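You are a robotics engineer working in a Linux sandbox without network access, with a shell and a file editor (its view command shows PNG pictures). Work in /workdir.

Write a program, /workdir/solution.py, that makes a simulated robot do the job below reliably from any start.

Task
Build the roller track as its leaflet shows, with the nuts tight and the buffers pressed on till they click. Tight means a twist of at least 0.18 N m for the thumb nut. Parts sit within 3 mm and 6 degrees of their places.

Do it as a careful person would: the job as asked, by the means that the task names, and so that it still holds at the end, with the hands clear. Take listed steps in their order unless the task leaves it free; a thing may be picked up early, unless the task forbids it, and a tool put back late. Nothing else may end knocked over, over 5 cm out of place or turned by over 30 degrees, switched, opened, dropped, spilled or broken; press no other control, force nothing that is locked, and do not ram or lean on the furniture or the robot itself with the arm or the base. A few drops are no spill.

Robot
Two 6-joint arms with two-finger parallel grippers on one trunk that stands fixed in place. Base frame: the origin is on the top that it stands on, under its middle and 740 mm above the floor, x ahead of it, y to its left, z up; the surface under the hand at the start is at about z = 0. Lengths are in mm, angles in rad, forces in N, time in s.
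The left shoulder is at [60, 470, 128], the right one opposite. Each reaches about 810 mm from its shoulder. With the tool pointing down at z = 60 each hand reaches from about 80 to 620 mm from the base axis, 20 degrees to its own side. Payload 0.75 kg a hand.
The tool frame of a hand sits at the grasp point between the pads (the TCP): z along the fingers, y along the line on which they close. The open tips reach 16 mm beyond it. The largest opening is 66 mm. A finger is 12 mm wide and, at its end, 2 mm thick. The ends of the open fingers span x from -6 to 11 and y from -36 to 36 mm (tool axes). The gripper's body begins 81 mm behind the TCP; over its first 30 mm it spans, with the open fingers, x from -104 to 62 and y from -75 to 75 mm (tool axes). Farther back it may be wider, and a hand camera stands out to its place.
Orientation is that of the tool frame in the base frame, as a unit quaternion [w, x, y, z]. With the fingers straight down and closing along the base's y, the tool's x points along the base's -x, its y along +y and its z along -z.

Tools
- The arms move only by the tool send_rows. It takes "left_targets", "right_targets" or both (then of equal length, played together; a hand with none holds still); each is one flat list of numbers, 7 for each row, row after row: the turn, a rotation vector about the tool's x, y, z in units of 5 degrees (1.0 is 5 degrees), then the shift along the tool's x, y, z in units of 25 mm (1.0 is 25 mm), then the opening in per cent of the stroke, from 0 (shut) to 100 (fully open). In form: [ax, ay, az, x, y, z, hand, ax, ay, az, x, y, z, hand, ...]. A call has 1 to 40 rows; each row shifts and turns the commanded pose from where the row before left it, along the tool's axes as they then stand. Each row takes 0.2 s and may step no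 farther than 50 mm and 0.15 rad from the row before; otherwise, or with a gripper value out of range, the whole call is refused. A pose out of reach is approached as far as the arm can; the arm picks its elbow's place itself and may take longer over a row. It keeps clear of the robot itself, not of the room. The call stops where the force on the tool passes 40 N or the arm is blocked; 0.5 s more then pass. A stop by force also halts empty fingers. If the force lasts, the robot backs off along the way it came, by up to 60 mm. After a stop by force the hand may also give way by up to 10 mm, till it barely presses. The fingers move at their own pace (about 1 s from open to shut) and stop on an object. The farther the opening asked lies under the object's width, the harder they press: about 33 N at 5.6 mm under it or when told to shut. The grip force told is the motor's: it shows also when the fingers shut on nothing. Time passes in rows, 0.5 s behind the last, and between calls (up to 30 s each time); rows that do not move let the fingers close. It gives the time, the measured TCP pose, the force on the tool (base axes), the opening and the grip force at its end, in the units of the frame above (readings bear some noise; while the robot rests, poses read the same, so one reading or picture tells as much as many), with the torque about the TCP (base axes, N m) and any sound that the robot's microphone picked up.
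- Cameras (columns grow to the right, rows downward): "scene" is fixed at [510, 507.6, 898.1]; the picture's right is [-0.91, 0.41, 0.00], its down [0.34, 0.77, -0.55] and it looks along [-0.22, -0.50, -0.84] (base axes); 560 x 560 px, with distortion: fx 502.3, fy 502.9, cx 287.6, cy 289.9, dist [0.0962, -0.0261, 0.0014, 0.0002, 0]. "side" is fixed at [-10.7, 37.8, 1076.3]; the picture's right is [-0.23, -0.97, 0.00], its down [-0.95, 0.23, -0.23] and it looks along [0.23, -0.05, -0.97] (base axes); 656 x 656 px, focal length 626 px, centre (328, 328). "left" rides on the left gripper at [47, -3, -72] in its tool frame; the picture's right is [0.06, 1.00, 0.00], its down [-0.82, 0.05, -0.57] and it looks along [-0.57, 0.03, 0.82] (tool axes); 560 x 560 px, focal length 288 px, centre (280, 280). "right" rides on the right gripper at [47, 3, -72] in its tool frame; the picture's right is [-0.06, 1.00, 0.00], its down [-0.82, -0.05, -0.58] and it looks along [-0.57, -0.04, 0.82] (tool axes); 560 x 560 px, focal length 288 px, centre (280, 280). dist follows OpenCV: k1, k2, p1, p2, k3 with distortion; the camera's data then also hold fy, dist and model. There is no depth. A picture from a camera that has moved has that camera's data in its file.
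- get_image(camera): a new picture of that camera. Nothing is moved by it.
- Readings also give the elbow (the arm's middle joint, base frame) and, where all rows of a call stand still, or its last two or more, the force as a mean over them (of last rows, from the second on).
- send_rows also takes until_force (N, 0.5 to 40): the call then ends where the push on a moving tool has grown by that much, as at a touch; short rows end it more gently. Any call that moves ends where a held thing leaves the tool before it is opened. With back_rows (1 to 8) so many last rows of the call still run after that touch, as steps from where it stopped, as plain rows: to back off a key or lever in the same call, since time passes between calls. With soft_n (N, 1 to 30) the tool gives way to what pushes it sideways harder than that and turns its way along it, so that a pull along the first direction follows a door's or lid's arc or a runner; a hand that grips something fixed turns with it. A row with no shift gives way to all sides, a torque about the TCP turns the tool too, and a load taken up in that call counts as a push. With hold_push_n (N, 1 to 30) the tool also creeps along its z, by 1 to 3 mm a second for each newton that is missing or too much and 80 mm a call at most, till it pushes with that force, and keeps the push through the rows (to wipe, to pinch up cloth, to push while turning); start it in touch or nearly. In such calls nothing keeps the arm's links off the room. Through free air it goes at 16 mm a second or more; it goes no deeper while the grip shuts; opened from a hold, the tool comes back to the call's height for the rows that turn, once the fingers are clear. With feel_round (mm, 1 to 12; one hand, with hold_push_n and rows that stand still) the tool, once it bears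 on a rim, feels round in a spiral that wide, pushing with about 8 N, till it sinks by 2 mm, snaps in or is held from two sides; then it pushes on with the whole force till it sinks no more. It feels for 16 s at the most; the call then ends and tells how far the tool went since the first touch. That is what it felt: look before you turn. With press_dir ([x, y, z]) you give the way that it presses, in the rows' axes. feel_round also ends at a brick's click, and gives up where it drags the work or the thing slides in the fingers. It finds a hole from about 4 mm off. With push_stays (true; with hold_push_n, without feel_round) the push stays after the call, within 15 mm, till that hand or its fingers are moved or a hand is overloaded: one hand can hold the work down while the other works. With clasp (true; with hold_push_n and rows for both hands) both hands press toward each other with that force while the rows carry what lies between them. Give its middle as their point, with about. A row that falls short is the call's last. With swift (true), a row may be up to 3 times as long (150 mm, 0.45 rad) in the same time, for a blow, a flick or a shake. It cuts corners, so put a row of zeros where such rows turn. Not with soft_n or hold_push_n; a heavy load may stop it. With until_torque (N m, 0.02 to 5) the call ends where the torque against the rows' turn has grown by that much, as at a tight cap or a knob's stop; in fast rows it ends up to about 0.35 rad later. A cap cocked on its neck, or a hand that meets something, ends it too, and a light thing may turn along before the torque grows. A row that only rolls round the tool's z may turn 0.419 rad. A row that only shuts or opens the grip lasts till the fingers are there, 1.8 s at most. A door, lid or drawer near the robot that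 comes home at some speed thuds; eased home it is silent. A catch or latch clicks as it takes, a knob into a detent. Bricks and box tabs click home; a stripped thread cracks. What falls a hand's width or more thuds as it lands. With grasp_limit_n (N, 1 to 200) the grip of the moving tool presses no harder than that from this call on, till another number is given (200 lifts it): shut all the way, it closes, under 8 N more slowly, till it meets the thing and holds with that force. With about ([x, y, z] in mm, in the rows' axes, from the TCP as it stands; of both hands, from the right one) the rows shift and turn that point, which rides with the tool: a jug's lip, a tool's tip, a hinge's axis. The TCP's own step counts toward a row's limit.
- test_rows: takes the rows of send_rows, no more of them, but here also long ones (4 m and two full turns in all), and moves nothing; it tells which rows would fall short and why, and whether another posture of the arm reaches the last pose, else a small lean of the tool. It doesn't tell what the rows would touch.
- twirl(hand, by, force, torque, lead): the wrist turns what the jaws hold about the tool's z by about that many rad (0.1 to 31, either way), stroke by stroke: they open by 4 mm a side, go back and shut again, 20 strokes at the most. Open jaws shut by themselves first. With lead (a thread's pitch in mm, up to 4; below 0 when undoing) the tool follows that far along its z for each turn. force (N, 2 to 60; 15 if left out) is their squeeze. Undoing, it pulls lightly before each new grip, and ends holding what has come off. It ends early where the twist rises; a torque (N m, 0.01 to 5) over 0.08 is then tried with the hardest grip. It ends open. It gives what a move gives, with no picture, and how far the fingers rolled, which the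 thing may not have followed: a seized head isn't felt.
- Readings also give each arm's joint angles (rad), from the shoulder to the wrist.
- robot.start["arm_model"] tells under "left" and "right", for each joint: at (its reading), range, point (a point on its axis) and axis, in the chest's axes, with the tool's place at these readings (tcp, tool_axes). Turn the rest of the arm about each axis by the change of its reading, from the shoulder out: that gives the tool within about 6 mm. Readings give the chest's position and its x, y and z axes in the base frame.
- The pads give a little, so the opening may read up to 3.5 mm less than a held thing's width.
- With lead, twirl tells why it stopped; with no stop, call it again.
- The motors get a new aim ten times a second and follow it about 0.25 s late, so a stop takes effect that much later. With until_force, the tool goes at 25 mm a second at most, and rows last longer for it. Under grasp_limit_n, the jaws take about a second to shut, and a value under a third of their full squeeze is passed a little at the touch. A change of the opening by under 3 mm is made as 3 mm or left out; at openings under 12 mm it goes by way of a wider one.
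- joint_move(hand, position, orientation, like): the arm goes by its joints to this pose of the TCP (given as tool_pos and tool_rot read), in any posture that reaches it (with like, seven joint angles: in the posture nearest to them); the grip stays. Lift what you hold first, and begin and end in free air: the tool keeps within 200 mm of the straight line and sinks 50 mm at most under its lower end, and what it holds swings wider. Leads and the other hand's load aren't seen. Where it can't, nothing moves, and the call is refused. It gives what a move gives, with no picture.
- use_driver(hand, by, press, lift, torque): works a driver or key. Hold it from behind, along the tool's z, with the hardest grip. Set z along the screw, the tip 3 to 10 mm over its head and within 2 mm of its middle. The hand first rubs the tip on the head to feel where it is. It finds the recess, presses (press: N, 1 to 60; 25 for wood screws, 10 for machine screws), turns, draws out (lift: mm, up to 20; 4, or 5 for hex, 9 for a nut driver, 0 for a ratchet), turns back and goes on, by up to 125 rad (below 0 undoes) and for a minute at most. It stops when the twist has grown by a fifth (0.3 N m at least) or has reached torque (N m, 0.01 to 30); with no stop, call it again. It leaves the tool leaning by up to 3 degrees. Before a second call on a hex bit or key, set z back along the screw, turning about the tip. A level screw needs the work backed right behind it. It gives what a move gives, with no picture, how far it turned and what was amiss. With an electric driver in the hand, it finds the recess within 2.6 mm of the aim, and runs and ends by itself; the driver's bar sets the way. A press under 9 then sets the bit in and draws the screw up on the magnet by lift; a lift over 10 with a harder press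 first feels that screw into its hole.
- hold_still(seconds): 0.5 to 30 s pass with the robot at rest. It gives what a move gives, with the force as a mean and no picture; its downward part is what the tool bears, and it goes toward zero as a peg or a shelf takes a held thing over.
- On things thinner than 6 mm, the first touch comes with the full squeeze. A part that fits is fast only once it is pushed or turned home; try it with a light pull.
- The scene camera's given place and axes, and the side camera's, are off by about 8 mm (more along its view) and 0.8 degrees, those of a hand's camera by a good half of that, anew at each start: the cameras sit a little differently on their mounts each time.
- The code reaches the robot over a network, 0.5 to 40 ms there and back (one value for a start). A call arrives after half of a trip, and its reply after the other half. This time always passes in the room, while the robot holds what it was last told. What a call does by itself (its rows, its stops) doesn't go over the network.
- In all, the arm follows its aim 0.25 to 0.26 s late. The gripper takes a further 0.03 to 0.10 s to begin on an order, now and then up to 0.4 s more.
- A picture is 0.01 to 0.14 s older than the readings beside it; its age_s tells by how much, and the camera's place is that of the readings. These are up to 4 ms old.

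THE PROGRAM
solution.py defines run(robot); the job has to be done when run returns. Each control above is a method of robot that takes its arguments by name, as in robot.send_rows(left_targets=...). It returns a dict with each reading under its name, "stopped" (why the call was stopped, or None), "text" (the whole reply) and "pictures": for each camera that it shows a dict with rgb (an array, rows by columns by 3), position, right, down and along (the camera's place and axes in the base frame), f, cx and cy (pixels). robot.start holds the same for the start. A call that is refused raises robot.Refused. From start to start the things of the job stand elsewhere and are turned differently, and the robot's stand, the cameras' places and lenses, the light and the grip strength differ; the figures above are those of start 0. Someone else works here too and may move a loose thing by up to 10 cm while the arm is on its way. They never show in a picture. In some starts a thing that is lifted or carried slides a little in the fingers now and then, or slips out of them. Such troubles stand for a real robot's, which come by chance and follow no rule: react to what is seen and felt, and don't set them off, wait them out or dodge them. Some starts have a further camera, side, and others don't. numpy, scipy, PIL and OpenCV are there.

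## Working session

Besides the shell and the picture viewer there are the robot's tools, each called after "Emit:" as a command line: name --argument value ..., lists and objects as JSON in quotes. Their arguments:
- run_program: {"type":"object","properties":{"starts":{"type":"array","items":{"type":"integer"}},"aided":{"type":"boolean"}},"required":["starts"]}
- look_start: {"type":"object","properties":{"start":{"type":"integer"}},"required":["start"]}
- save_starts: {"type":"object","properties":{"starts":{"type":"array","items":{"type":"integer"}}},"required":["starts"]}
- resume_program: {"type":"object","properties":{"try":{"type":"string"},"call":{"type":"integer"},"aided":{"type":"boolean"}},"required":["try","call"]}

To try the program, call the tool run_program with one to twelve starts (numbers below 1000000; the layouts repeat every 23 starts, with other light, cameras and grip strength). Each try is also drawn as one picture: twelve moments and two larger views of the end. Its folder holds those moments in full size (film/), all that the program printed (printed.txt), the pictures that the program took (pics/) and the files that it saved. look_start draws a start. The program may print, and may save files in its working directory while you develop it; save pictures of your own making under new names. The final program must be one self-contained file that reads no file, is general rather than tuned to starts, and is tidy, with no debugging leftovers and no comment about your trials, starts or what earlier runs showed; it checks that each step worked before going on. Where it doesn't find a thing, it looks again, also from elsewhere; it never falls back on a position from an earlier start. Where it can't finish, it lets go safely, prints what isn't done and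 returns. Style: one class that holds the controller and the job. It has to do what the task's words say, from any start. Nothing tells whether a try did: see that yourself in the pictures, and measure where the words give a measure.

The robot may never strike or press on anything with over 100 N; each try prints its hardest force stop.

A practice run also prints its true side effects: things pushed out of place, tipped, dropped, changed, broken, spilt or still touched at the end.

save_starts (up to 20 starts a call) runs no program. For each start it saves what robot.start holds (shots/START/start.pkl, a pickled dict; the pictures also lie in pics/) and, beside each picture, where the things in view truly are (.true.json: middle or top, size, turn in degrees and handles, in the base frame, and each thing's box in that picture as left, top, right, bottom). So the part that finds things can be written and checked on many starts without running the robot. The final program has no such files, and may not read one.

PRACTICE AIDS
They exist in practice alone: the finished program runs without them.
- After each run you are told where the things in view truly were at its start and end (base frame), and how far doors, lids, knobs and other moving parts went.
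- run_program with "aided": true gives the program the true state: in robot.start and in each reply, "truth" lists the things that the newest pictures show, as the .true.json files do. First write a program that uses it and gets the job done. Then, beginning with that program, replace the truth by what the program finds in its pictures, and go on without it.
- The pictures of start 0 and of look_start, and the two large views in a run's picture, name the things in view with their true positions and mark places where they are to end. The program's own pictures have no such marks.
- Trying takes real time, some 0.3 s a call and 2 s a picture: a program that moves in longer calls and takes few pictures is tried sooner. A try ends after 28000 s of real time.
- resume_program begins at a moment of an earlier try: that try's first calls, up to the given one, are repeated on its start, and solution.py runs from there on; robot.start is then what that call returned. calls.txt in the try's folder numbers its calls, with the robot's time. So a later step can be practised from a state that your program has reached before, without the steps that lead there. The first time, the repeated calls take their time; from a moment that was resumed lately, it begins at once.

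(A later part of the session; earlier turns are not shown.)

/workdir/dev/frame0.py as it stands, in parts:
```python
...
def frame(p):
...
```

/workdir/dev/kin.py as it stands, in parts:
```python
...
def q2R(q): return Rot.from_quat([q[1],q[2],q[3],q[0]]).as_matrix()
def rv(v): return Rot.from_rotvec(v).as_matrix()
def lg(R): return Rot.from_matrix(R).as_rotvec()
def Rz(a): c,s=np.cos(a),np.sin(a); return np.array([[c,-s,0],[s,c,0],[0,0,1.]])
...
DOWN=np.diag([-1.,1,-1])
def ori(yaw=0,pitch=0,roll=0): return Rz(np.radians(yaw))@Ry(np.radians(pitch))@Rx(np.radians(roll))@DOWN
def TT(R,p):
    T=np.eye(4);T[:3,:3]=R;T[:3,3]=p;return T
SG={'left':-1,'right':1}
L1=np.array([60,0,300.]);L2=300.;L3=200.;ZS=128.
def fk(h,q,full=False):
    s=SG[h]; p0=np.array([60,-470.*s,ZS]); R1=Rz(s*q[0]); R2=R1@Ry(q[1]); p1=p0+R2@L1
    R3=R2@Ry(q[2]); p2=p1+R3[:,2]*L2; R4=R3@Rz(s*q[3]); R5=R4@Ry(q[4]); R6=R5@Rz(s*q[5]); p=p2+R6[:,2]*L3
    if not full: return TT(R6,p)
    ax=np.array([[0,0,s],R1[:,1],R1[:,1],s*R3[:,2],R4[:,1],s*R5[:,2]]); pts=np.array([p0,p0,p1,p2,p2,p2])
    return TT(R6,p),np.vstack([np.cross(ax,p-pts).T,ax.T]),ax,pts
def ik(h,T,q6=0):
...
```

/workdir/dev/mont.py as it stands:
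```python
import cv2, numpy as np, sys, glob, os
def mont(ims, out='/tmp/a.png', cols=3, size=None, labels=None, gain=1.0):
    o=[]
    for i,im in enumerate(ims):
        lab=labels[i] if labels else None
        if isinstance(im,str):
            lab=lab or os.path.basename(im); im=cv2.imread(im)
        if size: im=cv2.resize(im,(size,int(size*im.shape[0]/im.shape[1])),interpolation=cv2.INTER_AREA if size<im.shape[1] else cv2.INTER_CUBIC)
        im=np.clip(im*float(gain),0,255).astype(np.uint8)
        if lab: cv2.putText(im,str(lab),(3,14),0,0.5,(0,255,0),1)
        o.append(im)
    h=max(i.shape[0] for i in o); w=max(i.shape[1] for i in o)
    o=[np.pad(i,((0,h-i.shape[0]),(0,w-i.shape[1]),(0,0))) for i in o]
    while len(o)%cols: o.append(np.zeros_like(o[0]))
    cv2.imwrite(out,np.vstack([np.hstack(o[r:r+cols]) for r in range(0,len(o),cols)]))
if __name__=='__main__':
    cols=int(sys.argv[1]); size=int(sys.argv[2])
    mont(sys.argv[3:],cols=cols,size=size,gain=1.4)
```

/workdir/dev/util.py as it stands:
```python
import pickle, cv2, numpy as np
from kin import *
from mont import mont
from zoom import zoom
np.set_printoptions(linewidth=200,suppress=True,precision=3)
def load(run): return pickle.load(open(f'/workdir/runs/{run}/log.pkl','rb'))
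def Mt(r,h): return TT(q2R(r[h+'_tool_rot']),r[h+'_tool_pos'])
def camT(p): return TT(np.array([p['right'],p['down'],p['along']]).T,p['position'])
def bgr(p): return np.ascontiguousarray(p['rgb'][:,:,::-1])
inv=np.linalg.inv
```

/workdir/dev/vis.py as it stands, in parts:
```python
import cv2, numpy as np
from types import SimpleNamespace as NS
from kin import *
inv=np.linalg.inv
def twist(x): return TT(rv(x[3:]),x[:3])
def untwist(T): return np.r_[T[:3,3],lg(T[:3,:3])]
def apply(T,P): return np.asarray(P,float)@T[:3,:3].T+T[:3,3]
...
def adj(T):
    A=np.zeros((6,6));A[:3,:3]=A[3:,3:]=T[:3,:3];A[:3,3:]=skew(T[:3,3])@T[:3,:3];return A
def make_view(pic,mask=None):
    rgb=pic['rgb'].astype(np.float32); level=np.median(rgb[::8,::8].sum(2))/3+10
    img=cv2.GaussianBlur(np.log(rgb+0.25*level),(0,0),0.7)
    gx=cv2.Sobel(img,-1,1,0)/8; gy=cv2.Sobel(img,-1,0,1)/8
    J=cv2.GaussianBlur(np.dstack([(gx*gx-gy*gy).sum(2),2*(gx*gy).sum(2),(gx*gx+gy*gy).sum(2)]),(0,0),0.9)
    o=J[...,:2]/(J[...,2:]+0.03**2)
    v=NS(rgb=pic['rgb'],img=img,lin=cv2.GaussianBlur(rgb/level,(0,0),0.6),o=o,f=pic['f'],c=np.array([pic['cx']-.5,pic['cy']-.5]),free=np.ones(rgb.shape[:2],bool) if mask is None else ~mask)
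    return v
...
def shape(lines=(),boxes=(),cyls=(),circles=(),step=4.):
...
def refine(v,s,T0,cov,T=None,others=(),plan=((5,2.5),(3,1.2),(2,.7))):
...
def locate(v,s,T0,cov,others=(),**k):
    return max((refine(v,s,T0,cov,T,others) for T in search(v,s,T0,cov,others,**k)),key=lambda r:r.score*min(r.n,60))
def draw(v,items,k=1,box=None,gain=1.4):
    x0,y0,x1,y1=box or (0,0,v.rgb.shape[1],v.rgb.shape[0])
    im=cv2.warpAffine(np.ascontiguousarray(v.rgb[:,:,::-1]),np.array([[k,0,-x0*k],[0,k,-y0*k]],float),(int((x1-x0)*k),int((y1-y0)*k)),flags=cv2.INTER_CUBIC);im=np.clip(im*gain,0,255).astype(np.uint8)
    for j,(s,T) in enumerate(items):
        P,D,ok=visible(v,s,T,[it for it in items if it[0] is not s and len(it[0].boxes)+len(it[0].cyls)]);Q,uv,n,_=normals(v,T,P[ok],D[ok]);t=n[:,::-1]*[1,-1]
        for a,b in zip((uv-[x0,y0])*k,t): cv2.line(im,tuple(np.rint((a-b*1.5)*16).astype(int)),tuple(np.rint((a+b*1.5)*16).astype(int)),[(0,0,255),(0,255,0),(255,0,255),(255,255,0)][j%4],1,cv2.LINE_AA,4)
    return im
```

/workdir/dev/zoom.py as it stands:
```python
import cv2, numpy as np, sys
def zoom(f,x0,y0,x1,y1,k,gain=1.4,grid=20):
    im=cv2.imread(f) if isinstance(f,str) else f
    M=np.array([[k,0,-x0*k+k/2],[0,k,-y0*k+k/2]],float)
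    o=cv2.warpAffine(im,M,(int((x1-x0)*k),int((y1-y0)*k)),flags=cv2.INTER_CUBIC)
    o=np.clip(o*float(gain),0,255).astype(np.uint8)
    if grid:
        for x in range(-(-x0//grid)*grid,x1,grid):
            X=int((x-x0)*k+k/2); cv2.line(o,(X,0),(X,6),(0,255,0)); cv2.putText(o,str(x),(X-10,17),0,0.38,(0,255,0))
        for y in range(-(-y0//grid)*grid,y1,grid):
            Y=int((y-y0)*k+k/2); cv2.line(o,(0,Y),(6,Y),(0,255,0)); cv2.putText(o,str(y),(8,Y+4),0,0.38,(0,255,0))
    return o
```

View /tmp/a.png

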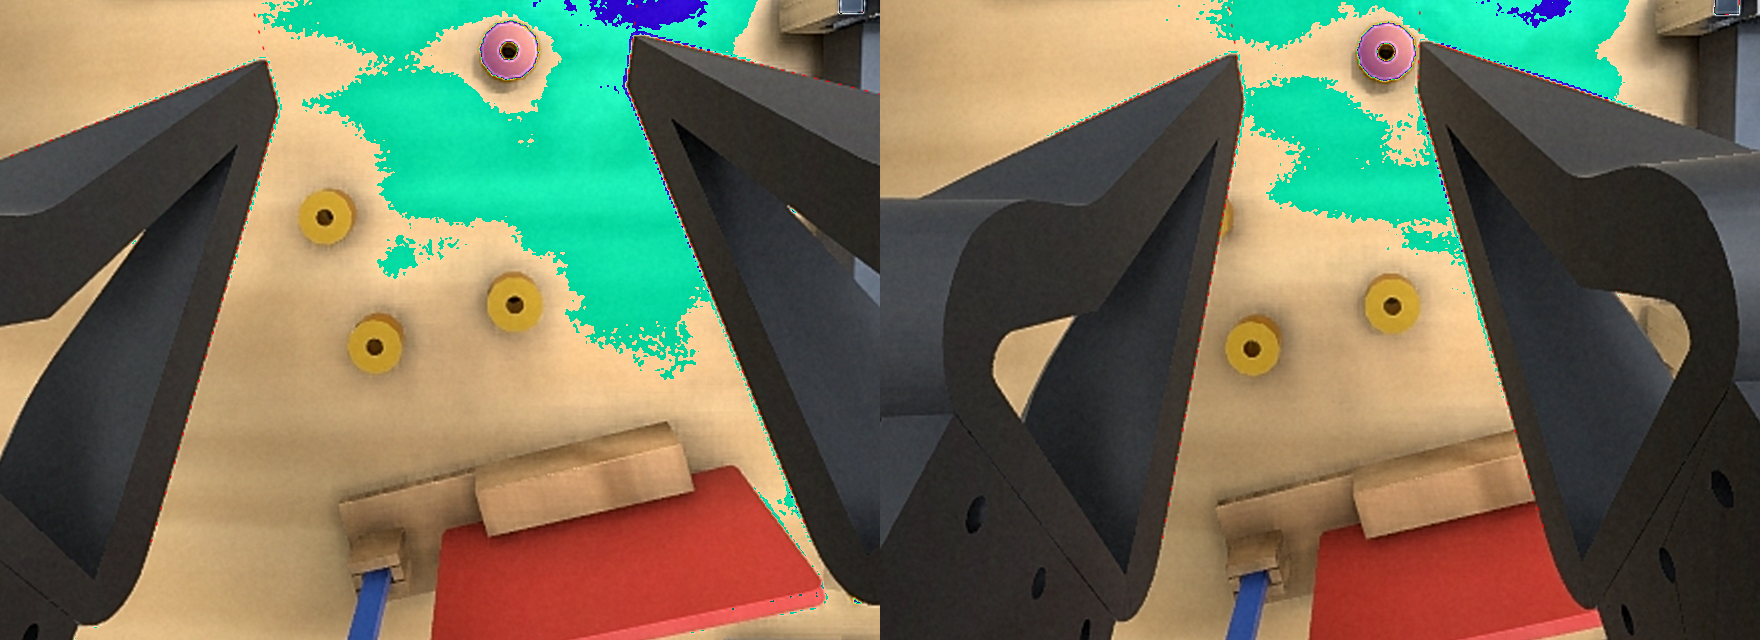

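```bash
cd /workdir/dev; sed -i 's/im=np.clip(im\*gain,0,255)/im=np.clip(im*float(gain),0,255)/' vis.py; sed -i 's/^L1=np.array(\[60,0,300.\]);L2=300.;L3=200./L1=np.array([59.5,0,300.]);L2=300.;L3=199.7/' kin.py; cat > an4.py <<'E'
from util import *
from vis import *
from scipy.optimize import least_squares
out=pickle.load(open('fit3.pkl','rb'));par,TX=pickle.load(open('fing.pkl','rb'))
U=np.array([1,1,1,.01,.01,.01])
for st in(0,5,10):
  for mode in('level','level+z','free','base'):
    def res(x,raw=False):
        r=[];f=x[:6]*U*{'level':[1,1,0,0,0,1],'level+z':[1,1,1,0,0,1]}.get(mode,[1]*6)
        for i,h in enumerate(SG):
            y=x[6+18*i:][:18];X=twist(y[6:12]*U)@inv(TX[st,h]);B=twist(y[12:]*U*(mode=='base'))
            for o in out[st,h]:
                Tp=inv(B@fk(h,o['qq']+y[:6]*.01)@X)@o['F']@twist(f);d=untwist(inv(Tp)@o['T']);A=adj(inv(o['T']))
                r.append(untwist(o['T']@inv(Tp)) if raw else np.linalg.cholesky(inv(inv(o['info'])+A@np.diag([.1]*3+[.0005]*3)**2@A.T)).T@d)
            if not raw: r.append(y[6:12]/[.2,.1,.3,.1,.1,.1])
        return np.array(r) if raw else np.r_[np.ravel(r),x*.02]
    s=least_squares(res,np.zeros(42));x=s.x
    print(st,mode,(s.fun**2).sum().round(),'F',x[:6].round(2),'L',x[6:18].round(1),'R',x[24:36].round(1))
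    if mode=='base': print('      ',x[18:24].round(2),x[36:].round(2))
for st in(0,5,10):
  l=load(f'005_start{st}')
  for h in SG:
    E=[e for e in l if e['kind']=='move' and e['h']==h and e['tag']==''];Q=np.array([ik(h,Mt(e['rep'],h)) for e in E]);Cq=np.array([ik(h,e['cmd']) for e in E]);d=np.diff(Q,axis=0);lag=(Cq-Q)[1:]*1e3
    print(st,h,' | '.join('%5.1f(%.1f) %5.1f(%.1f)'%(lag[d[:,j]>.03,j].mean(),lag[d[:,j]>.03,j].std(),lag[d[:,j]<-.03,j].mean(),lag[d[:,j]<-.03,j].std()) for j in range(6)))
E
python3 an4.py
```

```text
0 level 836.0 F [ 0.66  1.59 -0.   -0.   -0.    0.61] L [ 0.1  0.7 -0.6 -0.3 -0.4  7.4 -0.2  0.   1.   0.2 -0.  -0. ] R [ 1.3  1.  -0.5 -3.9 -0.9  2.7 -0.   0.1  1.1 -0.1 -0.1  0. ]
0 level+z 301.0 F [ 0.46  1.08  3.64  0.   -0.    0.66] L [ 0.2  0.2 -0.7 -0.3 -0.1  7.5 -0.  -0.1 -0.   0.1  0.  -0. ] R [ 1.4  0.6 -0.9 -3.9 -0.4  2.8  0.   0.2  0.3 -0.1 -0.  -0. ]
0 free 291.0 F [ 0.31  0.92  3.54 -0.09  0.05  0.67] L [ 0.2  0.2 -0.7 -0.3 -0.   7.6 -0.  -0.1 -0.1  0.2  0.1 -0. ] R [ 1.4  0.6 -0.9 -3.9 -0.4  2.8 -0.   0.3  0.4 -0.1 -0.   0. ]
0 base 156.0 F [ 0.24  0.67  0.87 -0.92  0.08  0.63] L [ 0.2  0.2 -0.6 -0.4 -0.   7.4  0.1 -0.  -0.2  0.1 -0.   0. ] R [ 1.3  0.5 -0.8 -3.9 -0.3  2.6  0.   0.1  0.1 -0.1  0.  -0. ]
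       [-0.38 -0.84  0.62 -0.04  1.03  0.14] [-0.41  1.09 -1.63  0.06  0.68 -0.08]
5 level 2684.0 F [ 1.14 -1.71  0.    0.   -0.   -0.34] L [  4.    1.3  -0.5 -10.5  -2.7  -2.1  -0.3  -0.6   1.7   0.    0.1  -0. ] R [-0.9  1.3 -0.1  1.4  0.2  7.3  0.2  0.4  0.4  0.1 -0.1 -0. ]
5 level+z 2489.0 F [ 1.27 -1.62  1.86  0.    0.   -0.3 ] L [  4.    1.1  -0.5 -10.5  -2.5  -2.1  -0.3  -0.6   1.2  -0.    0.1  -0. ] R [-0.9  1.1 -0.3  1.4  0.5  7.4  0.3  0.4  0.   0.1 -0.1 -0. ]
5 free 1281.0 F [ 2.64  0.18  0.88  0.85 -0.56 -0.32] L [  4.2   1.2  -0.4 -10.2  -2.4  -2.   -0.6  -0.4   0.8   0.2   0.3  -0. ] R [-0.7  1.2 -0.   1.9  0.4  7.4 -0.1  0.3  0.4 -0.   0.1  0. ]
5 base 259.0 F [ 0.42 -1.08  1.08  1.14 -0.37 -0.87] L [  3.6   0.4  -0.1 -10.4  -2.2  -2.5  -0.1  -0.1   0.4   0.1  -0.   -0. ] R [-1.4  1.4  0.2  1.8  0.6  7.1  0.  -0.  -0.1 -0.1  0.   0. ]
       [-1.1  -2.35 -1.86  0.15  0.95 -0.55] [-0.09  1.8   0.99  0.15 -0.15 -0.21]
10 level 573.0 F [-1.16 -4.44  0.    0.   -0.   -0.49] L [ 1.5  0.6  1.2 -3.8 -0.2  2.5  0.3 -0.1  0.1 -0.  -0.1  0. ] R [-0.7  0.3  0.3  1.3  2.   6.3  0.1  0.1  0.8 -0.1 -0.1 -0. ]
10 level+z 443.0 F [-1.08 -4.55  1.72  0.    0.   -0.52] L [ 1.5  0.4  1.  -3.8  0.   2.5  0.3 -0.2 -0.4 -0.  -0.1  0. ] R [-0.7  0.1  0.2  1.3  2.2  6.4  0.1  0.2  0.4 -0.1 -0.1 -0. ]
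10 free 250.0 F [-0.72 -5.26  1.25 -0.4  -0.22 -0.5 ] L [ 1.6  0.3  1.2 -3.6 -0.1  2.5  0.  -0.1 -0.   0.1 -0.   0. ] R [-0.6  0.3  0.2  1.4  2.3  6.4  0.   0.2  0.  -0.1 -0.   0. ]
10 base 189.0 F [-0.33 -0.62  0.56 -0.69 -0.19 -0.45] L [ 0.5  0.1  1.2 -3.6  0.   2.5 -0.   0.  -0.2  0.1  0.  -0. ] R [-1.5  0.3  0.3  1.3  2.4  6.3  0.1  0.1 -0.  -0.1 -0.1 -0. ]
       [-0.15 -0.   -1.35  0.16  0.19 -0.97] [ 0.48 -0.05  0.68  0.12  0.44  0.79]
0 left   1.3(3.1)  -3.1(3.8) |  12.7(4.1) -15.4(10.8) |   5.2(7.4)  -8.4(13.0) |   4.2(3.5)   1.1(2.9) |   2.9(6.3)  -4.3(8.2) |   3.1(4.1)   0.0(5.5)
0 right   2.0(3.5)  -0.4(4.1) |   6.3(4.8) -23.0(6.2) |   6.8(7.8)  -1.5(10.2) |   2.0(4.2)   0.9(3.4) |   0.7(6.0)  -6.3(4.6) |   2.8(2.8)  -3.5(6.1)
5 left   0.6(1.8)  -2.5(2.2) |  12.1(5.6) -16.9(6.9) |   0.3(4.9)  -7.2(9.0) |   5.7(3.0)   3.2(2.5) |   4.1(5.2)  -2.0(3.8) |   3.8(3.3)  -3.6(4.7)
5 right   1.0(2.6)  -3.1(3.0) |   3.9(14.6) -23.3(6.5) |   5.1(3.0)  -5.6(9.8) |   8.5(3.7)   4.9(2.8) |   2.8(6.2)  -2.9(3.4) |  -2.2(3.3)  -8.5(4.1)
10 left   1.5(2.0)  -0.0(1.8) |  14.7(2.7) -12.4(5.4) |   0.4(5.7) -10.3(5.7) |   2.7(3.4)  -0.9(3.5) |   4.3(4.6)  -1.5(4.3) |   6.1(5.0)  -0.1(4.5)
10 right  -1.7(3.1)  -4.4(3.1) |   9.2(7.8) -25.2(5.9) |   7.8(4.3)  -5.2(13.5) |   9.2(3.3)   6.9(3.5) |   3.9(7.9)  -6.0(4.2) |  -1.0(2.9)  -5.3(4.1)
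```

```bash
cd /workdir/dev; python3 - <<'E'
s=open('kin.py').read()
s=s.replace("def rv(v): return Rot.from_rotvec(v).as_matrix()","import cv2\ndef rv(v): return cv2.Rodrigues(np.asarray(v,float))[0]")
open('kin.py','w').write(s)
E
cat > core0.py <<'E'
import pickle,time
from vis import *
import frame0
FRAME=frame0.frame(pickle.load(open('/workdir/dev/par2.pkl','rb')))
MOUNT={'left':TT(rv(np.radians([-28.0,-26.5,83.5])),[51.5,-1,-76.5]),'right':TT(rv(np.radians([-26.8,-28.8,90.5])),[52.5,2.5,-77.5])}
def finger_shape(w):
    L=[]
    for s in(1,-1):
        A,B,G,A2,K=[np.array((x,s*(w/2+y),z)) for x,y,z in((9,-.05,15.5),(-1.43,-.1,15.97),(-26.14,6.82,-51.7),(8.54,2.26,14.8),(19.03,24.84,-37))]
        L+=[(A,B,8),(B,G,40),(A2+(K-A2)*.03,A2+(K-A2)*(.9 if w>45 else .7),30)]
    return shape(L)
HULLS=[[(9,0,16),(-1.5,0,16),(9,2.4,16),(-1.5,2.4,16),(-27,6.8,-52),(-27,30,-52),(19.5,25,-37),(18.5,5.5,-37)],
 [(x,y,z) for x,z in((19,-37),(25,-42),(28,-52),(24,-78),(-22,-78),(-26,-55)) for y in(6.5,33)]]
def finger_mask(f,c,X,w):
    m=np.zeros((560,560),np.uint8)
    for s in(1,-1):
        for H in HULLS:
            Q=apply(inv(X),(np.array(H)+[0,w/2,0])*[1,s,1]);cv2.fillConvexPoly(m,cv2.convexHull((Q[:,:2]/Q[:,2:]*f+c).astype(np.int32)),1)
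    return cv2.dilate(m,np.ones((7,7),np.uint8))>0
BAND=np.array([3.3,14,7.5,2,4,3.3])*1e-3
MID=np.array([0,-4,-1,3,0,0])*1e-3
class Core:
    def __init__(s,r):
        s.r=r;s.read=r.start;s.log=[];s.grip={h:100 for h in SG};s.cmd={h:s.reading(h) for h in SG}
        s.x=np.zeros(39);s.obs=[];s.mount={h:(MOUNT[h],np.diag([4,4,4,.015,.015,.015])**2) for h in SG};s.mid={h:MID.copy() for h in SG};s.frame0=np.eye(4)
    def reading(s,h): return TT(q2R(s.read[h+'_tool_rot']),s.read[h+'_tool_pos'])
    def joints(s,h):
        q=np.delete(s.read[h+'_joint angles'],2);T,J,_,_=fk(h,q,True);M=s.reading(h);w=np.r_[[1/.15]*3,[1/.0012]*3]
        e=np.r_[M[:3,3]-T[:3,3],lg(M[:3,:3]@T[:3,:3].T)];A=J*w[:,None]
        return q+np.linalg.solve(A.T@A+np.eye(6)/.0007**2,A.T@(e*w))
    def arm(s,h,x=None):
        y=(s.x if x is None else x)[:36].reshape(2,18)[int(h=='right')];P=TT(np.eye(3),[60,-470*SG[h],80])
        return y[:6],twist(y[6:12])@s.mount[h][0],P@twist(y[12:])@TT(np.eye(3),-P[:3,3])
    def pose(s,h,q=None,x=None):
        d,X,B=s.arm(h,x);return B@fk(h,(s.joints(h) if q is None else q)+d)
    def solve(s,h,T):
        d,X,B=s.arm(h);return ik(h,inv(B)@T)-d
    def send(s,h,qs,g=None,still=0,**k):
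        if g is not None: s.grip[h]=g
        rows=[];T=s.cmd[h]
        for q in qs:
            N=fk(h,q);D=inv(T)@N;rows+=list(np.degrees(lg(D[:3,:3]))/5)+list(D[:3,3]/25)+[s.grip[h]];T=N
        rows+=[0,0,0,0,0,0,s.grip[h]]*still
        s.read=s.r.send_rows(**{h+'_targets':[float(x) for x in rows]},**k);s.cmd[h]=T
        s.log.append(dict(kind='move',h=h,cmd=T,tag='',rep={a:b for a,b in s.read.items() if a not in('pictures','truth')}))
        if s.read['stopped']: print('STOP',s.read['stopped'])
    def path(s,h,T,step=40):
        q0=ik(h,s.cmd[h]);q1=s.solve(h,T)+s.mid[h];A=s.cmd[h];B=fk(h,q1);u=np.linspace(0,1,61)
        def param(T,q):
            az=SG[h]*q[0];M=Rz(-az)@T[:3,:3];z=M[:,2];ax=np.cross([0,0,-1],z);v=ax/(np.linalg.norm(ax)+1e-12)*np.arccos(np.clip(-z[2],-1,1));K=DOWN@rv(v).T@M
            roll=np.arctan2(K[1,0],K[0,0]);roll+=2*np.pi*np.round((SG[h]*q[5]-roll)/2/np.pi);w=T[:3,3]-T[:3,2]*L3-[60,-470*SG[h],0]
            return np.r_[az,np.hypot(w[0],w[1]),T[2,3],v,roll]
        a,b=param(A,q0),param(B,q1)
        def at(t):
            p=a+(b-a)*t;R=Rz(p[0])@rv(p[3:6])@DOWN@Rz(p[6]);P=Rz(p[0])[:,0]*p[1]+[60,-470*SG[h],0]+R[:,2]*L3;P[2]=p[2];return TT(R,P)
        Ts=[at(t) for t in np.linspace(0,1,13)];D=[untwist(inv(m)@n) for m,n in zip(Ts,Ts[1:])]
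        n=int(np.ceil(max(max(np.linalg.norm(d[:3])/step,np.linalg.norm(d[3:])/.14) for d in D)*12+1e-6))
        ts=np.cumsum([.5]+[1]*max(n-1,0)+[.5,.15]);return [ik(h,at(t)) for t in ts/ts[-1]]
    def go(s,h,T,g=None,step=40,still=0,**k):
        qs=s.path(h,T,step)
        while len(qs)>38: s.send(h,qs[:30],g,**k);qs=qs[30:]
        s.send(h,qs,g,still,**k)
    def settle(s,h,T,tol=.4,tries=8,verbose=False):
        goal=s.solve(h,T);prev=None
        for i in range(tries+1):
            q=s.joints(h);P=s.pose(h,q);err=np.r_[T[:3,3]-P[:3,3],lg(T[:3,:3]@P[:3,:3].T)];e=goal-q;c=ik(h,s.cmd[h]);lag=c-q
            if verbose: print('  ',i,(err*[1,1,1,57,57,57]).round(1),'e',(e*1e3).round(1),'lag',(lag*1e3).round(1))
            if (np.hypot(*err[:2])<tol and abs(err[2])<2.5*tol and np.linalg.norm(err[3:])<tol*.015) or i==tries: return i,err
            if prev is not None:
                d=q-prev;slid=abs(d)>.002;s.mid[h]=np.where(slid,.5*s.mid[h]+.5*(lag-np.sign(d)*BAND),s.mid[h])
            sg=np.sign(e);edge=s.mid[h]+sg*BAND*.75
            new=goal+np.where(sg*lag>sg*edge,lag,edge)
            s.send(h,[np.where(abs(e)>np.array([.6,.8,.8,1.2,1.2,2])*1e-3,new,c)]);prev=q
    def look(s,h,tag='',mask=True):
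        o=s.r.get_image(camera=h);p=o['pictures'][h];q=s.joints(h);X=s.arm(h)[1];w=s.read[h+'_grip_width']
        v=make_view(p,finger_mask(p['f'],279.5,X,w) if mask else None);v.hand=h;v.q=q;v.w=w;v.tool=s.pose(h,q);v.T=v.tool@X
        s.log.append(dict(kind='pic',h=h,tag=tag,pic=p,truth=o.get('truth'),q=q,w=w,T=v.T,tool=v.tool,X=X,F=getattr(s,'frame',None)));return v
    def fit_mount(s,h):
        T0,cov=s.mount[h];H=inv(cov);T=inv(T0);g=np.zeros(6);base=None
        for opening in(100,45):
            s.send(h,[],opening,1);v=s.look(h,'finger',False);S=finger_shape(v.w)
            r=locate(v,S,T,cov) if base is None else refine(v,S,T,cov);r=refine(v,S,T,cov,r.T,plan=((2,.6),(2,.5)))
            cov=inv(inv(cov)+r.info*2);T=r.T;base=T;print('mount',h,round(r.score,2),inv(T)[:3,3].round(2))
        s.mount[h]=(inv(T),cov+np.diag([.1,.05,.15,.0005,.0005,.0005])**2);s.send(h,[],100,1)
    def predict(s,h,q,x): return inv(s.pose(h,q,x)@s.arm(h,x)[1])@s.frame0@twist([x[36],x[37],0,0,0,x[38]])
    def linear(s,h,q):
        T=s.predict(h,q,s.x);Ti=inv(T);J=np.zeros((6,39));k=18*(h=='right')
        for i in[*range(k,k+18),36,37,38]: x=s.x.copy();x[i]+=1e-4;J[:,i]=untwist(Ti@s.predict(h,q,x))/1e-4
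        return T,J
    def adjust(s,rounds=3):
        P=np.diag(([.02,.015,.015,.06,.025,.06]+[1]*6+[1.5,1.5,1.5,.007,.007,.007])*2+[25,25,.1])**2
        for k,h in((6,'left'),(24,'right')): P[k:k+6,k:k+6]=s.mount[h][1]
        W=inv(P)
        for it in range(rounds):
            H=W.copy();g=-W@s.x;chi=[]
            for v in s.obs:
                T,J=s.linear(v.hand,v.q);A=adj(inv(T));R=inv(inv(v.fit.info+1e-6*np.eye(6))+A@np.diag([.15]*3+[.0006]*3)**2@A.T);e=untwist(inv(T)@v.fit.T);chi.append(e@R@e)
                if it>1: R=R/max(1,chi[-1]/15)
                H+=J.T@R@J;g+=J.T@R@e
            s.x=s.x+np.linalg.solve(H,g)
        s.P=inv(H);s.frame=s.frame0@twist([s.x[36],s.x[37],0,0,0,s.x[38]]);return chi
    def aim(s,target,yaw,pitch,roll,dist):
        R=ori(yaw,pitch,roll);return TT(R,np.array(target)-R@np.array([-.42,0,.9])*dist)
    def calibrate(s,h):
        sg=SG[h];c=s.frame[:3,3]+[0,0,40];a=np.degrees(np.arctan2(c[1]+470*sg,c[0]-60))
        for yaw,pitch,roll,dist,dy in((0,30,0,200,-30),(a-90*sg+30*sg,20,10,150,-70),(-20*sg,5,15,130,-40),(a,25,0,190,0),(a+50*sg,10,-15,140,-50),(a+50*sg,20,25,130,30),(a,0,0,130,-20),(10*sg,20,25,130,40)):
            for back in range(0,200,10):
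                T=s.aim(c+[0,(dy-back)*sg,0],yaw,pitch,roll*sg,dist)
                if s.solve(h,T)[2]>.6: break
            s.go(h,T,still=1);v=s.look(h,'cal');T0,J=s.linear(h,v.q);cov=J@s.P@J.T*1.5+np.diag([.3]*3+[.001]*3)**2
            v.fit=locate(v,FRAME,T0,cov);r=refine(v,FRAME,v.fit.T,np.eye(6)*100,plan=((3,1),(2,.6)));v.fit=r
            if r.score>.72: s.obs.append(v)
            chi=s.adjust();print(h,T[:3,3].round(),round(r.score,2),r.n,(untwist(inv(T0)@r.T)*[1,1,1,57,57,57]).round(1),np.round(chi[-1:],1))
    def save(s): pickle.dump(s.log,open('log.pkl','wb'))
E
cat > ../solution.py <<'E'
import sys; sys.path.insert(0,'/workdir/dev')
from core0 import *
np.set_printoptions(suppress=True,linewidth=200)
def run(robot):
    c=Core(robot)
    try: job(c,robot)
    finally: c.save()
def job(c,robot):
    TH=lambda n:[t for t in robot.start['truth'] if t['name']==n]
    fr=TH('track frame')[0];c.frame0=TT(Rz(np.radians(fr['yaw'])),fr['centre'][:2]+[0])
    park={h:TT(ori(0,20),[250,-340*SG[h],240]) for h in SG}
    for h in SG: c.go(h,park[h]);c.fit_mount(h)
    c.adjust()
    for h in SG: c.calibrate(h);c.go(h,park[h])
    print(np.round(c.adjust(),1),c.x[:36].reshape(6,6)*100,c.frame)
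    def tour(h,tag,p,views):
        for yaw,pitch,roll,dist in views:
            T=c.aim(p,yaw,pitch,roll,dist)
            if c.solve(h,T)[2]<.5 or abs(c.solve(h,T)[5])>3: print('skip',tag,yaw);continue
            U=T.copy();U[2,3]=max(U[2,3],c.pose(h)[2,3]);c.go(h,U);c.go(h,T,still=1);c.look(h,tag)
        T=c.pose(h);T[2,3]=200;c.go(h,T)
    t=np.mean([t['centre'] for t in TH('brake roller')],0)
    tour('left','tray',t+[20,0,0],[(0,30,0,170),(-40,20,0,120),(-80,30,0,150),(-80,0,0,90),(-120,10,0,90),(0,0,0,90),(20,10,-20,100)])
    c.go('left',park['left'])
    tour('right','nut',TH('thumb nut')[0]['centre'],[(0,30,0,60),(60,0,0,40),(120,0,10,40),(-40,0,10,40)])
    b=TH('rubber buffer')[0];a=(b['yaw']+90)%180-90
    tour('right','buffer',b['centre'],[(a,30,0,60),(a+90,-10,0,50),(a,-10,0,50),(a+180,-10,0,50),(a-90,-10,0,50)])
    tour('right','rail',TH('guide rail')[0]['centre'],[(0,20,10,200),(20,0,20,150),(90,0,0,150),(60,-10,0,130)])
    p=np.array(TH('stop plate')[0]['centre'])+[0,-30,0]
    tour('right','stand',p,[(0,30,0,190),(0,0,0,150),(50,10,0,150),(90,20,0,170),(130,10,0,150),(-50,10,0,150),(-90,10,0,150),(0,-25,0,140)])
    tour('right','leaf',[560,-150,60],[(10,0,0,260),(30,-10,0,260)])
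    for p,y in(([300,-60,130],0),([250,-100,120],10),([350,-120,110],90),([200,-280,100],40)):
        T=TT(ori(y),p);c.go('right',T);c.settle('right',T,verbose=True)
        T[2,3]-=10;c.settle('right',T,verbose=True);print()
    T=TT(ori(0),[200,-280,150]);c.go('right',T);t=c.read['time']
    o=robot.joint_move(hand='right',position=c.read['right_tool_pos'],orientation=c.read['right_tool_rot']);print(c.read['right_tool_pos'],o['right_tool_pos'],o['time']-t,o['text'][:200])
    print(robot.test_rows(right_targets=[0,0,0,0,2,0,100]*12)['text'])
    print(robot.send_rows(right_targets=[0,0,0,0,1.9,0,100]*12)['text'][:600])
E
```

```text
(no output)
```

Emit:
run_program --starts '[0]' --aided true

```text
start 0: the program crashed; ended at 190 s after 139 calls; force stops 3, the hardest at 61 N; side effects: none; picture: runs/006_start0/film.png
truly, at the start (base frame, mm): track frame middle [289.0, -20.0, 38.0], turned -94.0 degrees; steel roller middle [232.0, 296.0, 22.0], turned 14.0 degrees; steel roller middle [318.0, 317.0, 22.0], turned 14.0 degrees; brake roller middle [189.0, 286.0, 22.0], turned 14.0 degrees; steel roller middle [403.0, 337.0, 22.0], turned 14.0 degrees; steel roller middle [275.0, 306.0, 22.0], turned 14.0 degrees; brake roller middle [360.0, 327.0, 22.0], turned 14.0 degrees; guide rail middle [424.0, -5.0, 9.0], turned -93.0 degrees; guide rail middle [470.0, -32.0, 9.0], turned -90.0 degrees; stop plate middle [440.0, -286.0, 45.0], turned -77.0 degrees; route flag middle [463.0, -390.0, 66.0], turned -77.0 degrees; rubber buffer middle [137.0, 22.0, 11.0], turned -73.0 degrees; thumb nut middle [213.0, -312.0, 9.0], turned 111.0 degrees; thumb nut middle [352.0, -386.0, 9.0], turned 120.0 degrees; rubber buffer middle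 [49.0, -158.0, 11.0], turned 78.0 degrees; thumb nut middle [334.0, -316.0, 9.0], turned 163.0 degrees
truly, at the end (base frame, mm): track frame middle [299.0, -13.0, 38.0], turned -96.0 degrees; steel roller middle [232.0, 296.0, 22.0], turned 14.0 degrees; steel roller middle [318.0, 317.0, 22.0], turned 14.0 degrees; brake roller middle [189.0, 286.0, 22.0], turned 14.0 degrees; steel roller middle [403.0, 337.0, 22.0], turned 14.0 degrees; steel roller middle [275.0, 306.0, 22.0], turned 14.0 degrees; brake roller middle [360.0, 327.0, 22.0], turned 14.0 degrees; guide rail middle [424.0, -5.0, 9.0], turned -93.0 degrees; guide rail middle [470.0, -32.0, 9.0], turned -90.0 degrees; stop plate middle [440.0, -286.0, 45.0], turned -77.0 degrees; route flag middle [463.0, -390.0, 66.0], turned -77.0 degrees; rubber buffer middle [120.0, 55.0, 11.0], turned 36.0 degrees; thumb nut middle [213.0, -312.0, 9.0], turned 111.0 degrees; thumb nut middle [352.0, -386.0, 9.0], turned 120.0 degrees; rubber buffer middle [49.0, -158.0, 11.0], turned 78.0 degrees; thumb nut middle [334.0, -316.0, 9.0], turned 163.0 degrees
437.56473429    0.00524712   -0.22570261    0.12437206]] [[ -0.06360911   0.99797489   0.         290.85224644]
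 [ -0.99797489  -0.06360911   0.         -20.99323327]
 [  0.           0.           1.           0.        ]
 [  0.           0.           0.           1.        ]]
STOP stopped in row 5 (right hand): the arm was blocked (upper arm on something outside); the commanded pose is now the measured one
STOP stopped in row 7 (right hand): the force on the tool passed its limit at 43 N (the readings are from after the stop); the commanded pose is now the measured one
skip rail 0
STOP stopped in row 16 (right hand): the arm was blocked (hand on something outside); the commanded pose is now the measured one
STOP stopped in row 6 (right hand): the arm was blocked (hand on something outside); the commanded pose is now the measured one
STOP stopped in row 4 (right hand): the force on the tool passed its limit at 47 N (the readings are from after the stop); the commanded pose is now the measured one
STOP stopped in row 12 (right hand): the force on the tool passed its limit at 61 N (the readings are from after the stop); the commanded pose is now the measured one
skip leaf 10
   0 [119.6 -59.1 -16.3 -13.2 -10.7 -38.1] e [-161.2   21.2   -7.1 -292.7   32.3  557.1] lag [-161.2   17.2   -8.1 -289.7   32.3  557.1]
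Traceback (most recent call last):
  File "solution.py", line 6, in run
    try: job(c,robot)
         ~~~^^^^^^^^^
  File "solution.py", line 33, in job
    T=TT(ori(y),p);c.go('right',T);c.settle('right',T,verbose=True)
                                   ~~~~~~~~^^^^^^^^^^^^^^^^^^^^^^^^
  File "/workdir/dev/core0.py", line 73, in settle
    s.send(h,[np.where(abs(e)>np.array([.6,.8,.8,1.2,1.2,2])*1e-3,new,c)]);prev=q
    ~~~~~~^^^^^^^^^^^^^^^^^^^^^^^^^^^^^^^^^^^^^^^^^^^^^^^^^^^^^^^^^^^^^^^^
  File "/workdir/dev/core0.py", line 44, in send
    s.read=s.r.send_rows(**{h+'_targets':[float(x) for x in rows]},**k);s.cmd[h]=T
           ~~~~~~~~~~~~~^^^^^^^^^^^^^^^^^^^^^^^^^^^^^^^^^^^^^^^^^^^^^^^
Refused: row 1 steps farther than a row can; nothing moved
```

```bash
cd /workdir/dev; head -24 ../runs/006_start0/printed.txt | cut -c1-220; python3 - <<'E'
from util import *
l=load('006_start0');E=[e for e in l if e['kind']=='pic']
print([(i,e['tag']) for i,e in enumerate(E) if i>18])
I=[i for i,e in enumerate(E) if e['tag'] in('nut','buffer','stand')]
mont([bgr(E[i]['pic']) for i in I[:16]],cols=4,size=440,labels=I,gain=1.4)
E
```

```text
mount left 0.96 [ 51.68  -4.88 -77.19]
mount left 0.96 [ 51.66  -4.85 -77.17]
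mount right 0.99 [ 52.26   2.01 -79.91]
mount right 0.98 [ 52.25   1.91 -79.93]
left [306.  80. 238.] 0.86 624 [ 6.4 -6.9  6.9 -0.3 -1.9 -3.4] [0.]
left [277.  75. 186.] 0.84 620 [-1.1  0.6 -0.9  0.5  0.4 -0.5] [0.9]
left [237.  33. 157.] 0.81 663 [-0.1 -0.2 -0.   0.  -0.  -0.1] [0.3]
left [289. 100. 229.] 0.82 564 [ 0.2 -0.5 -0.6  0.   0.  -0.2] [3.1]
left [275.  77. 170.] 0.82 757 [ 0.2  0.  -0.2  0.  -0.   0. ] [0.8]
left [340. 113. 158.] 0.87 666 [ 0.2 -0.1 -0.   0.1 -0.1 -0.1] [2.8]
left [266.  49. 157.] 0.81 568 [0.1 0.2 0.  0.1 0.  0. ] [1.]
left [283.  -9. 158.] 0.85 512 [-0.1  0.1  0.1 -0.   0.1  0. ] [0.8]
right [308. -90. 238.] 0.91 657 [ -3.2 -10.4  10.3  -2.    1.7   1.5] [0.]
right [ 278. -114.  186.] 0.9 632 [ 1.5  0.4  0.1  0.1 -0.1  0. ] [1.7]
right [238. -73. 157.] 0.9 646 [ 0.2 -0.2  0.5 -0.1 -0.2 -0. ] [2.7]
right [ 290. -100.  229.] 0.89 621 [-0.3  0.4 -0.3  0.1  0.   0.1] [1.]
right [ 275. -117.  170.] 0.87 716 [ 0.1 -0.2  0.  -0.  -0.1  0. ] [0.6]
right [ 342. -115.  158.] 0.91 728 [-0.1  0.2  0.2  0.   0.1  0. ] [1.3]
right [265. -89. 157.] 0.89 582 [-0.   0.2  0.1  0.1 -0.   0. ] [1.9]
right [284. -31. 158.] 0.91 551 [ 0.4  0.5 -0.2  0.1 -0.  -0.1] [2.9]
[4.3 1.3 1.1 1.8 1.  2.6 0.9 0.9 1.6 0.3 2.  0.9 0.7 0.9 1.7 2.9] [[  -0.02517764    0.12806831   -0.63305301   -0.26512941   -0.00231395    7.48208853]
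 [   6.40892933    0.57816666    4.01939971    0.16167935   -0.14716628    0.09503215]
 [   5.96770557 -105.78259346 -320.38884231    0.07127905    0.18493622    0.00320061]
 [   1.01528188    0.46266545   -0.64369324   -3.86422107   -0.33552569    2.72912697]
[(19, 'cal'), (20, 'tray'), (21, 'tray'), (22, 'tray'), (23, 'tray'), (24, 'tray'), (25, 'tray'), (26, 'tray'), (27, 'nut'), (28, 'nut'), (29, 'nut'), (30, 'nut'), (31, 'buffer'), (32, 'buffer'), (33, 'buffer'), (34, 'buffer'), (35, 'buffer'), (36, 'rail'), (37, 'rail'), (38, 'rail'), (39, 'stand'), (40, 'stand'), (41, 'stand'), (42, 'stand'), (43, 'stand'), (44, 'stand'), (45, 'stand'), (46, 'stand'), (47, 'leaf')]
```

View /tmp/a.png

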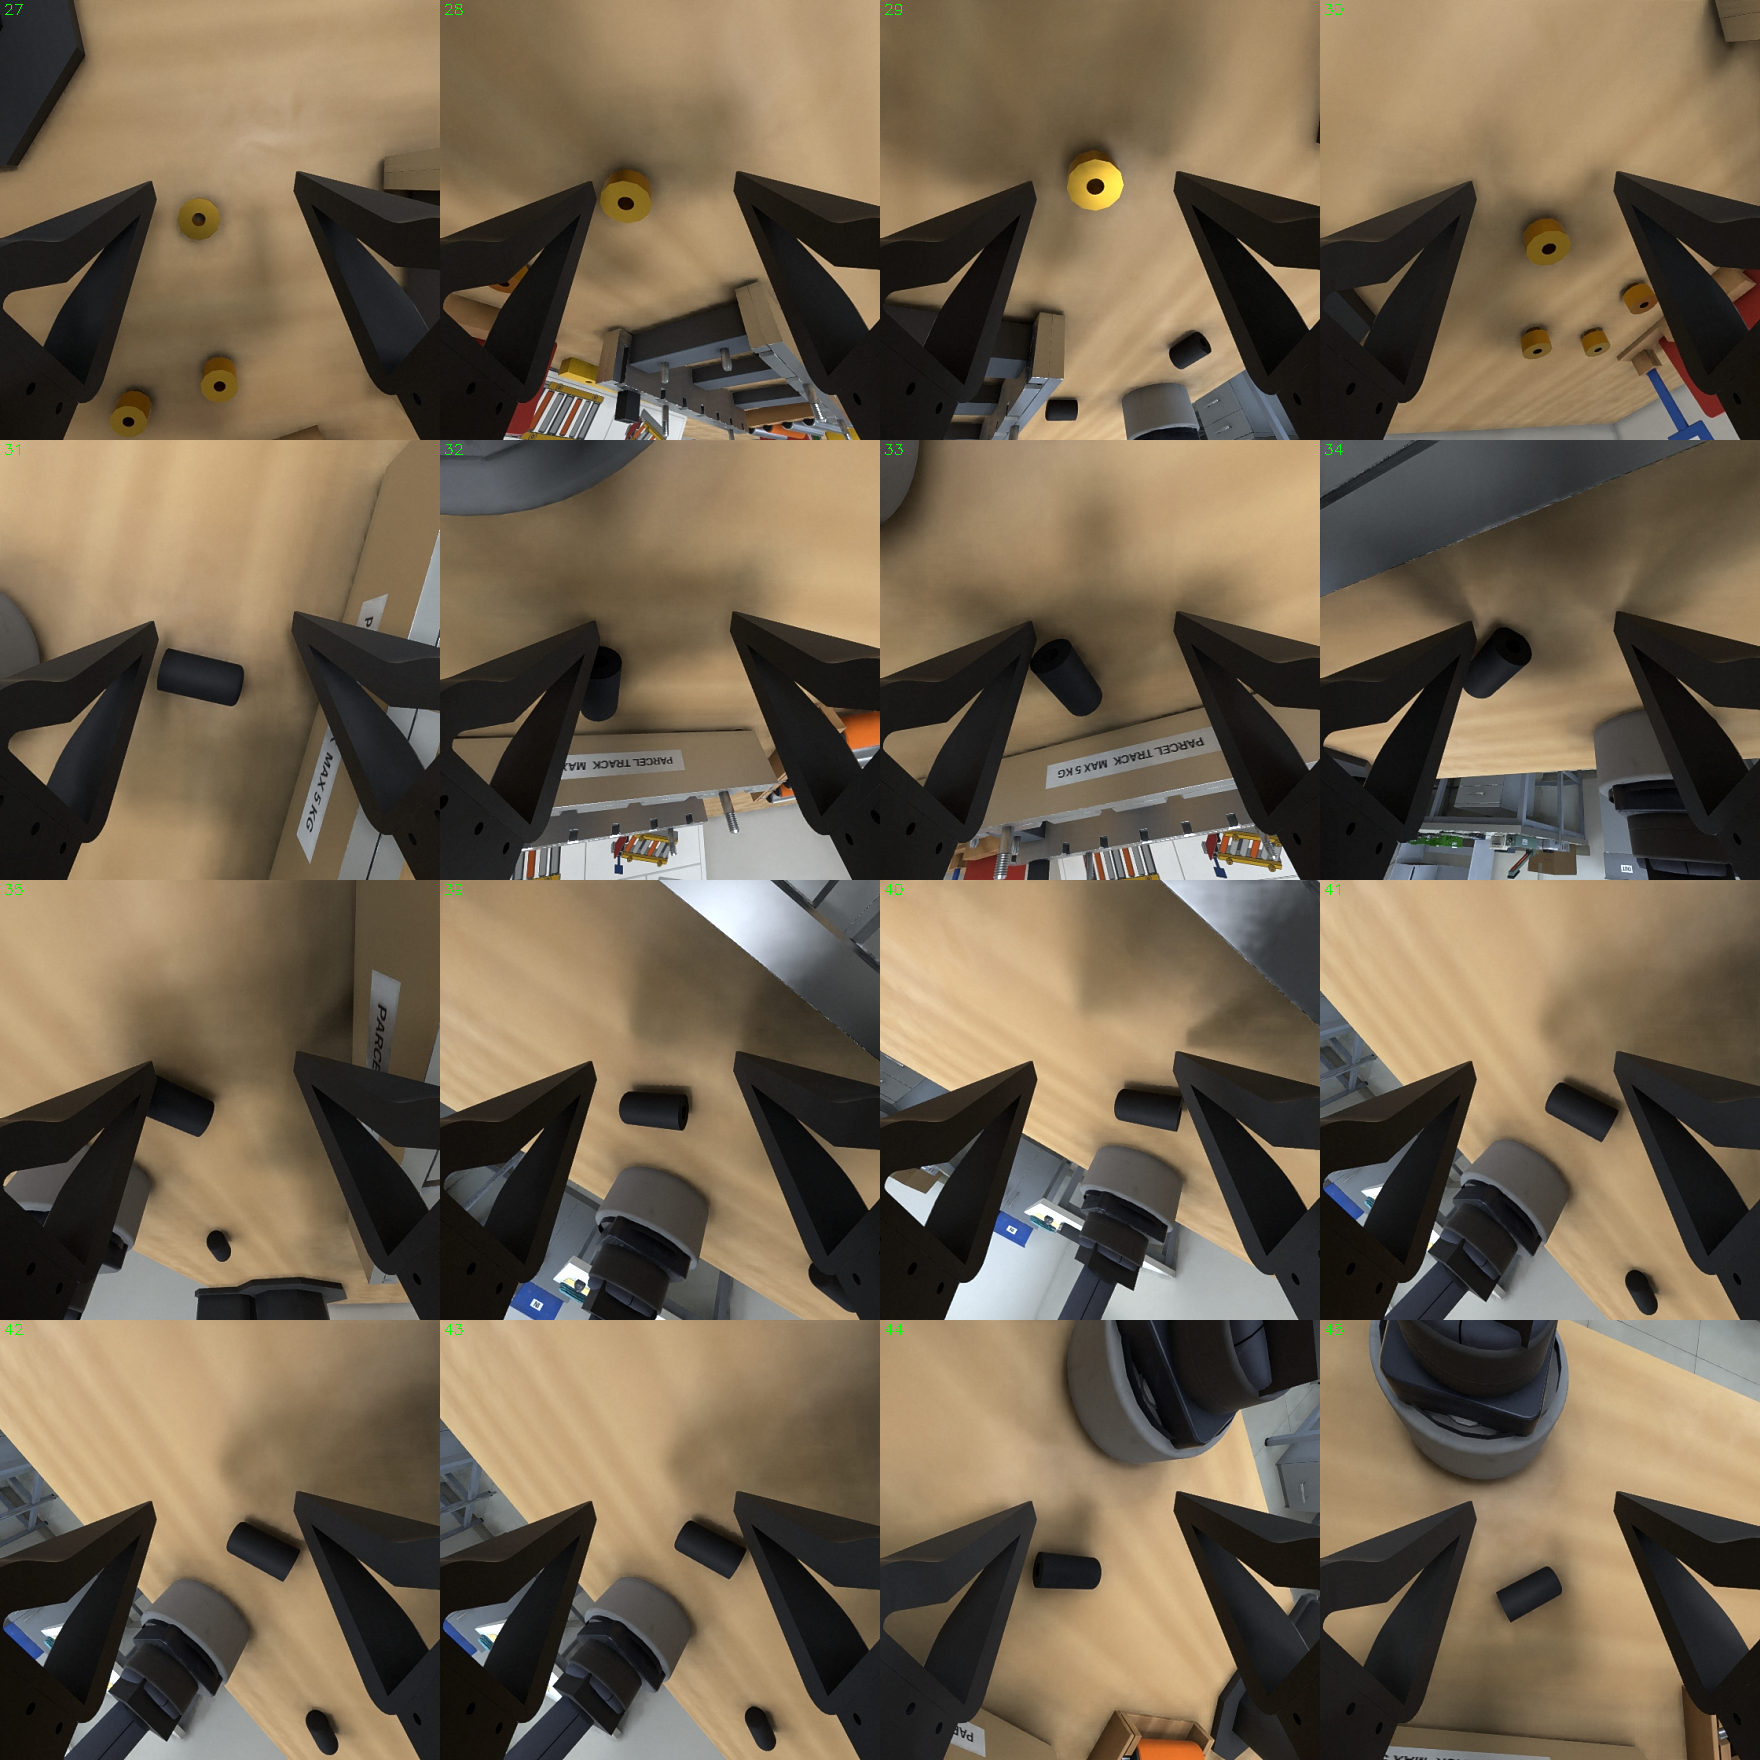

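```bash
cd /workdir/dev
python3 - <<'E'
s=open('core0.py').read()
s=s.replace("if s.read['stopped']: print('STOP',s.read['stopped'])","if s.read['stopped']: print('STOP',s.read['stopped']);s.cmd[h]=s.reading(h)")
open('core0.py','w').write(s)
s=open('../solution.py').read()
i=s.index("    t=np.mean(");j=s.index("    for p,y in")
s=s[:i]+'''    c.go('right',TT(ori(0),[280,-130,200]))
    for yaw in(0,60,90,150):
        c.go('right',TT(ori(yaw),[280,-130,200]),g=100 if yaw<80 else 40,still=2)
        c.go('left',TT(ori(-90,-35),[280,130,230]),still=1);c.look('left','grip');c.log[-1]['other']=c.pose('right');c.log[-1]['ow']=c.read['right_grip_width']
    c.go('right',park['right'],g=100)
    tour('left','rail',TH('guide rail')[0]['centre'],[(0,20,-20,200),(-60,0,0,170)])
    c.go('left',park['left'])
    tour('right','rail',TH('guide rail')[0]['centre'],[(0,20,20,200),(20,0,20,150),(90,0,0,150),(60,-10,0,130),(0,0,20,110)])
    p=np.array(TH('stop plate')[0]['centre'])+[0,-30,0]
    tour('right','stand',p,[(0,30,0,190),(0,0,0,150),(50,10,0,150),(90,20,0,170),(130,10,0,150),(170,10,0,150),(90,10,0,150),(0,10,0,150),(-50,10,0,150),(-90,10,0,150),(0,-20,0,170)])
    tour('right','leaf',[500,-150,60],[(10,0,0,220),(30,-10,0,220)])
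'''+s[j:]
s=s.replace("print(robot.send_rows(right_targets=[0,0,0,0,1.9,0,100]*12)['text'][:600])","print(robot.send_rows(right_targets=[0,0,0,-1.9,0,-.3,100]*3+[0,0,0,0,0,-1.9,100]*12)['text'])")
s=s.replace("[200,-280,100]","[200,-300,120]").replace("[350,-120,110]","[350,-120,130]").replace("[300,-60,130]","[300,-60,140]")
open('../solution.py','w').write(s)
E
```

```text
(no output)
```

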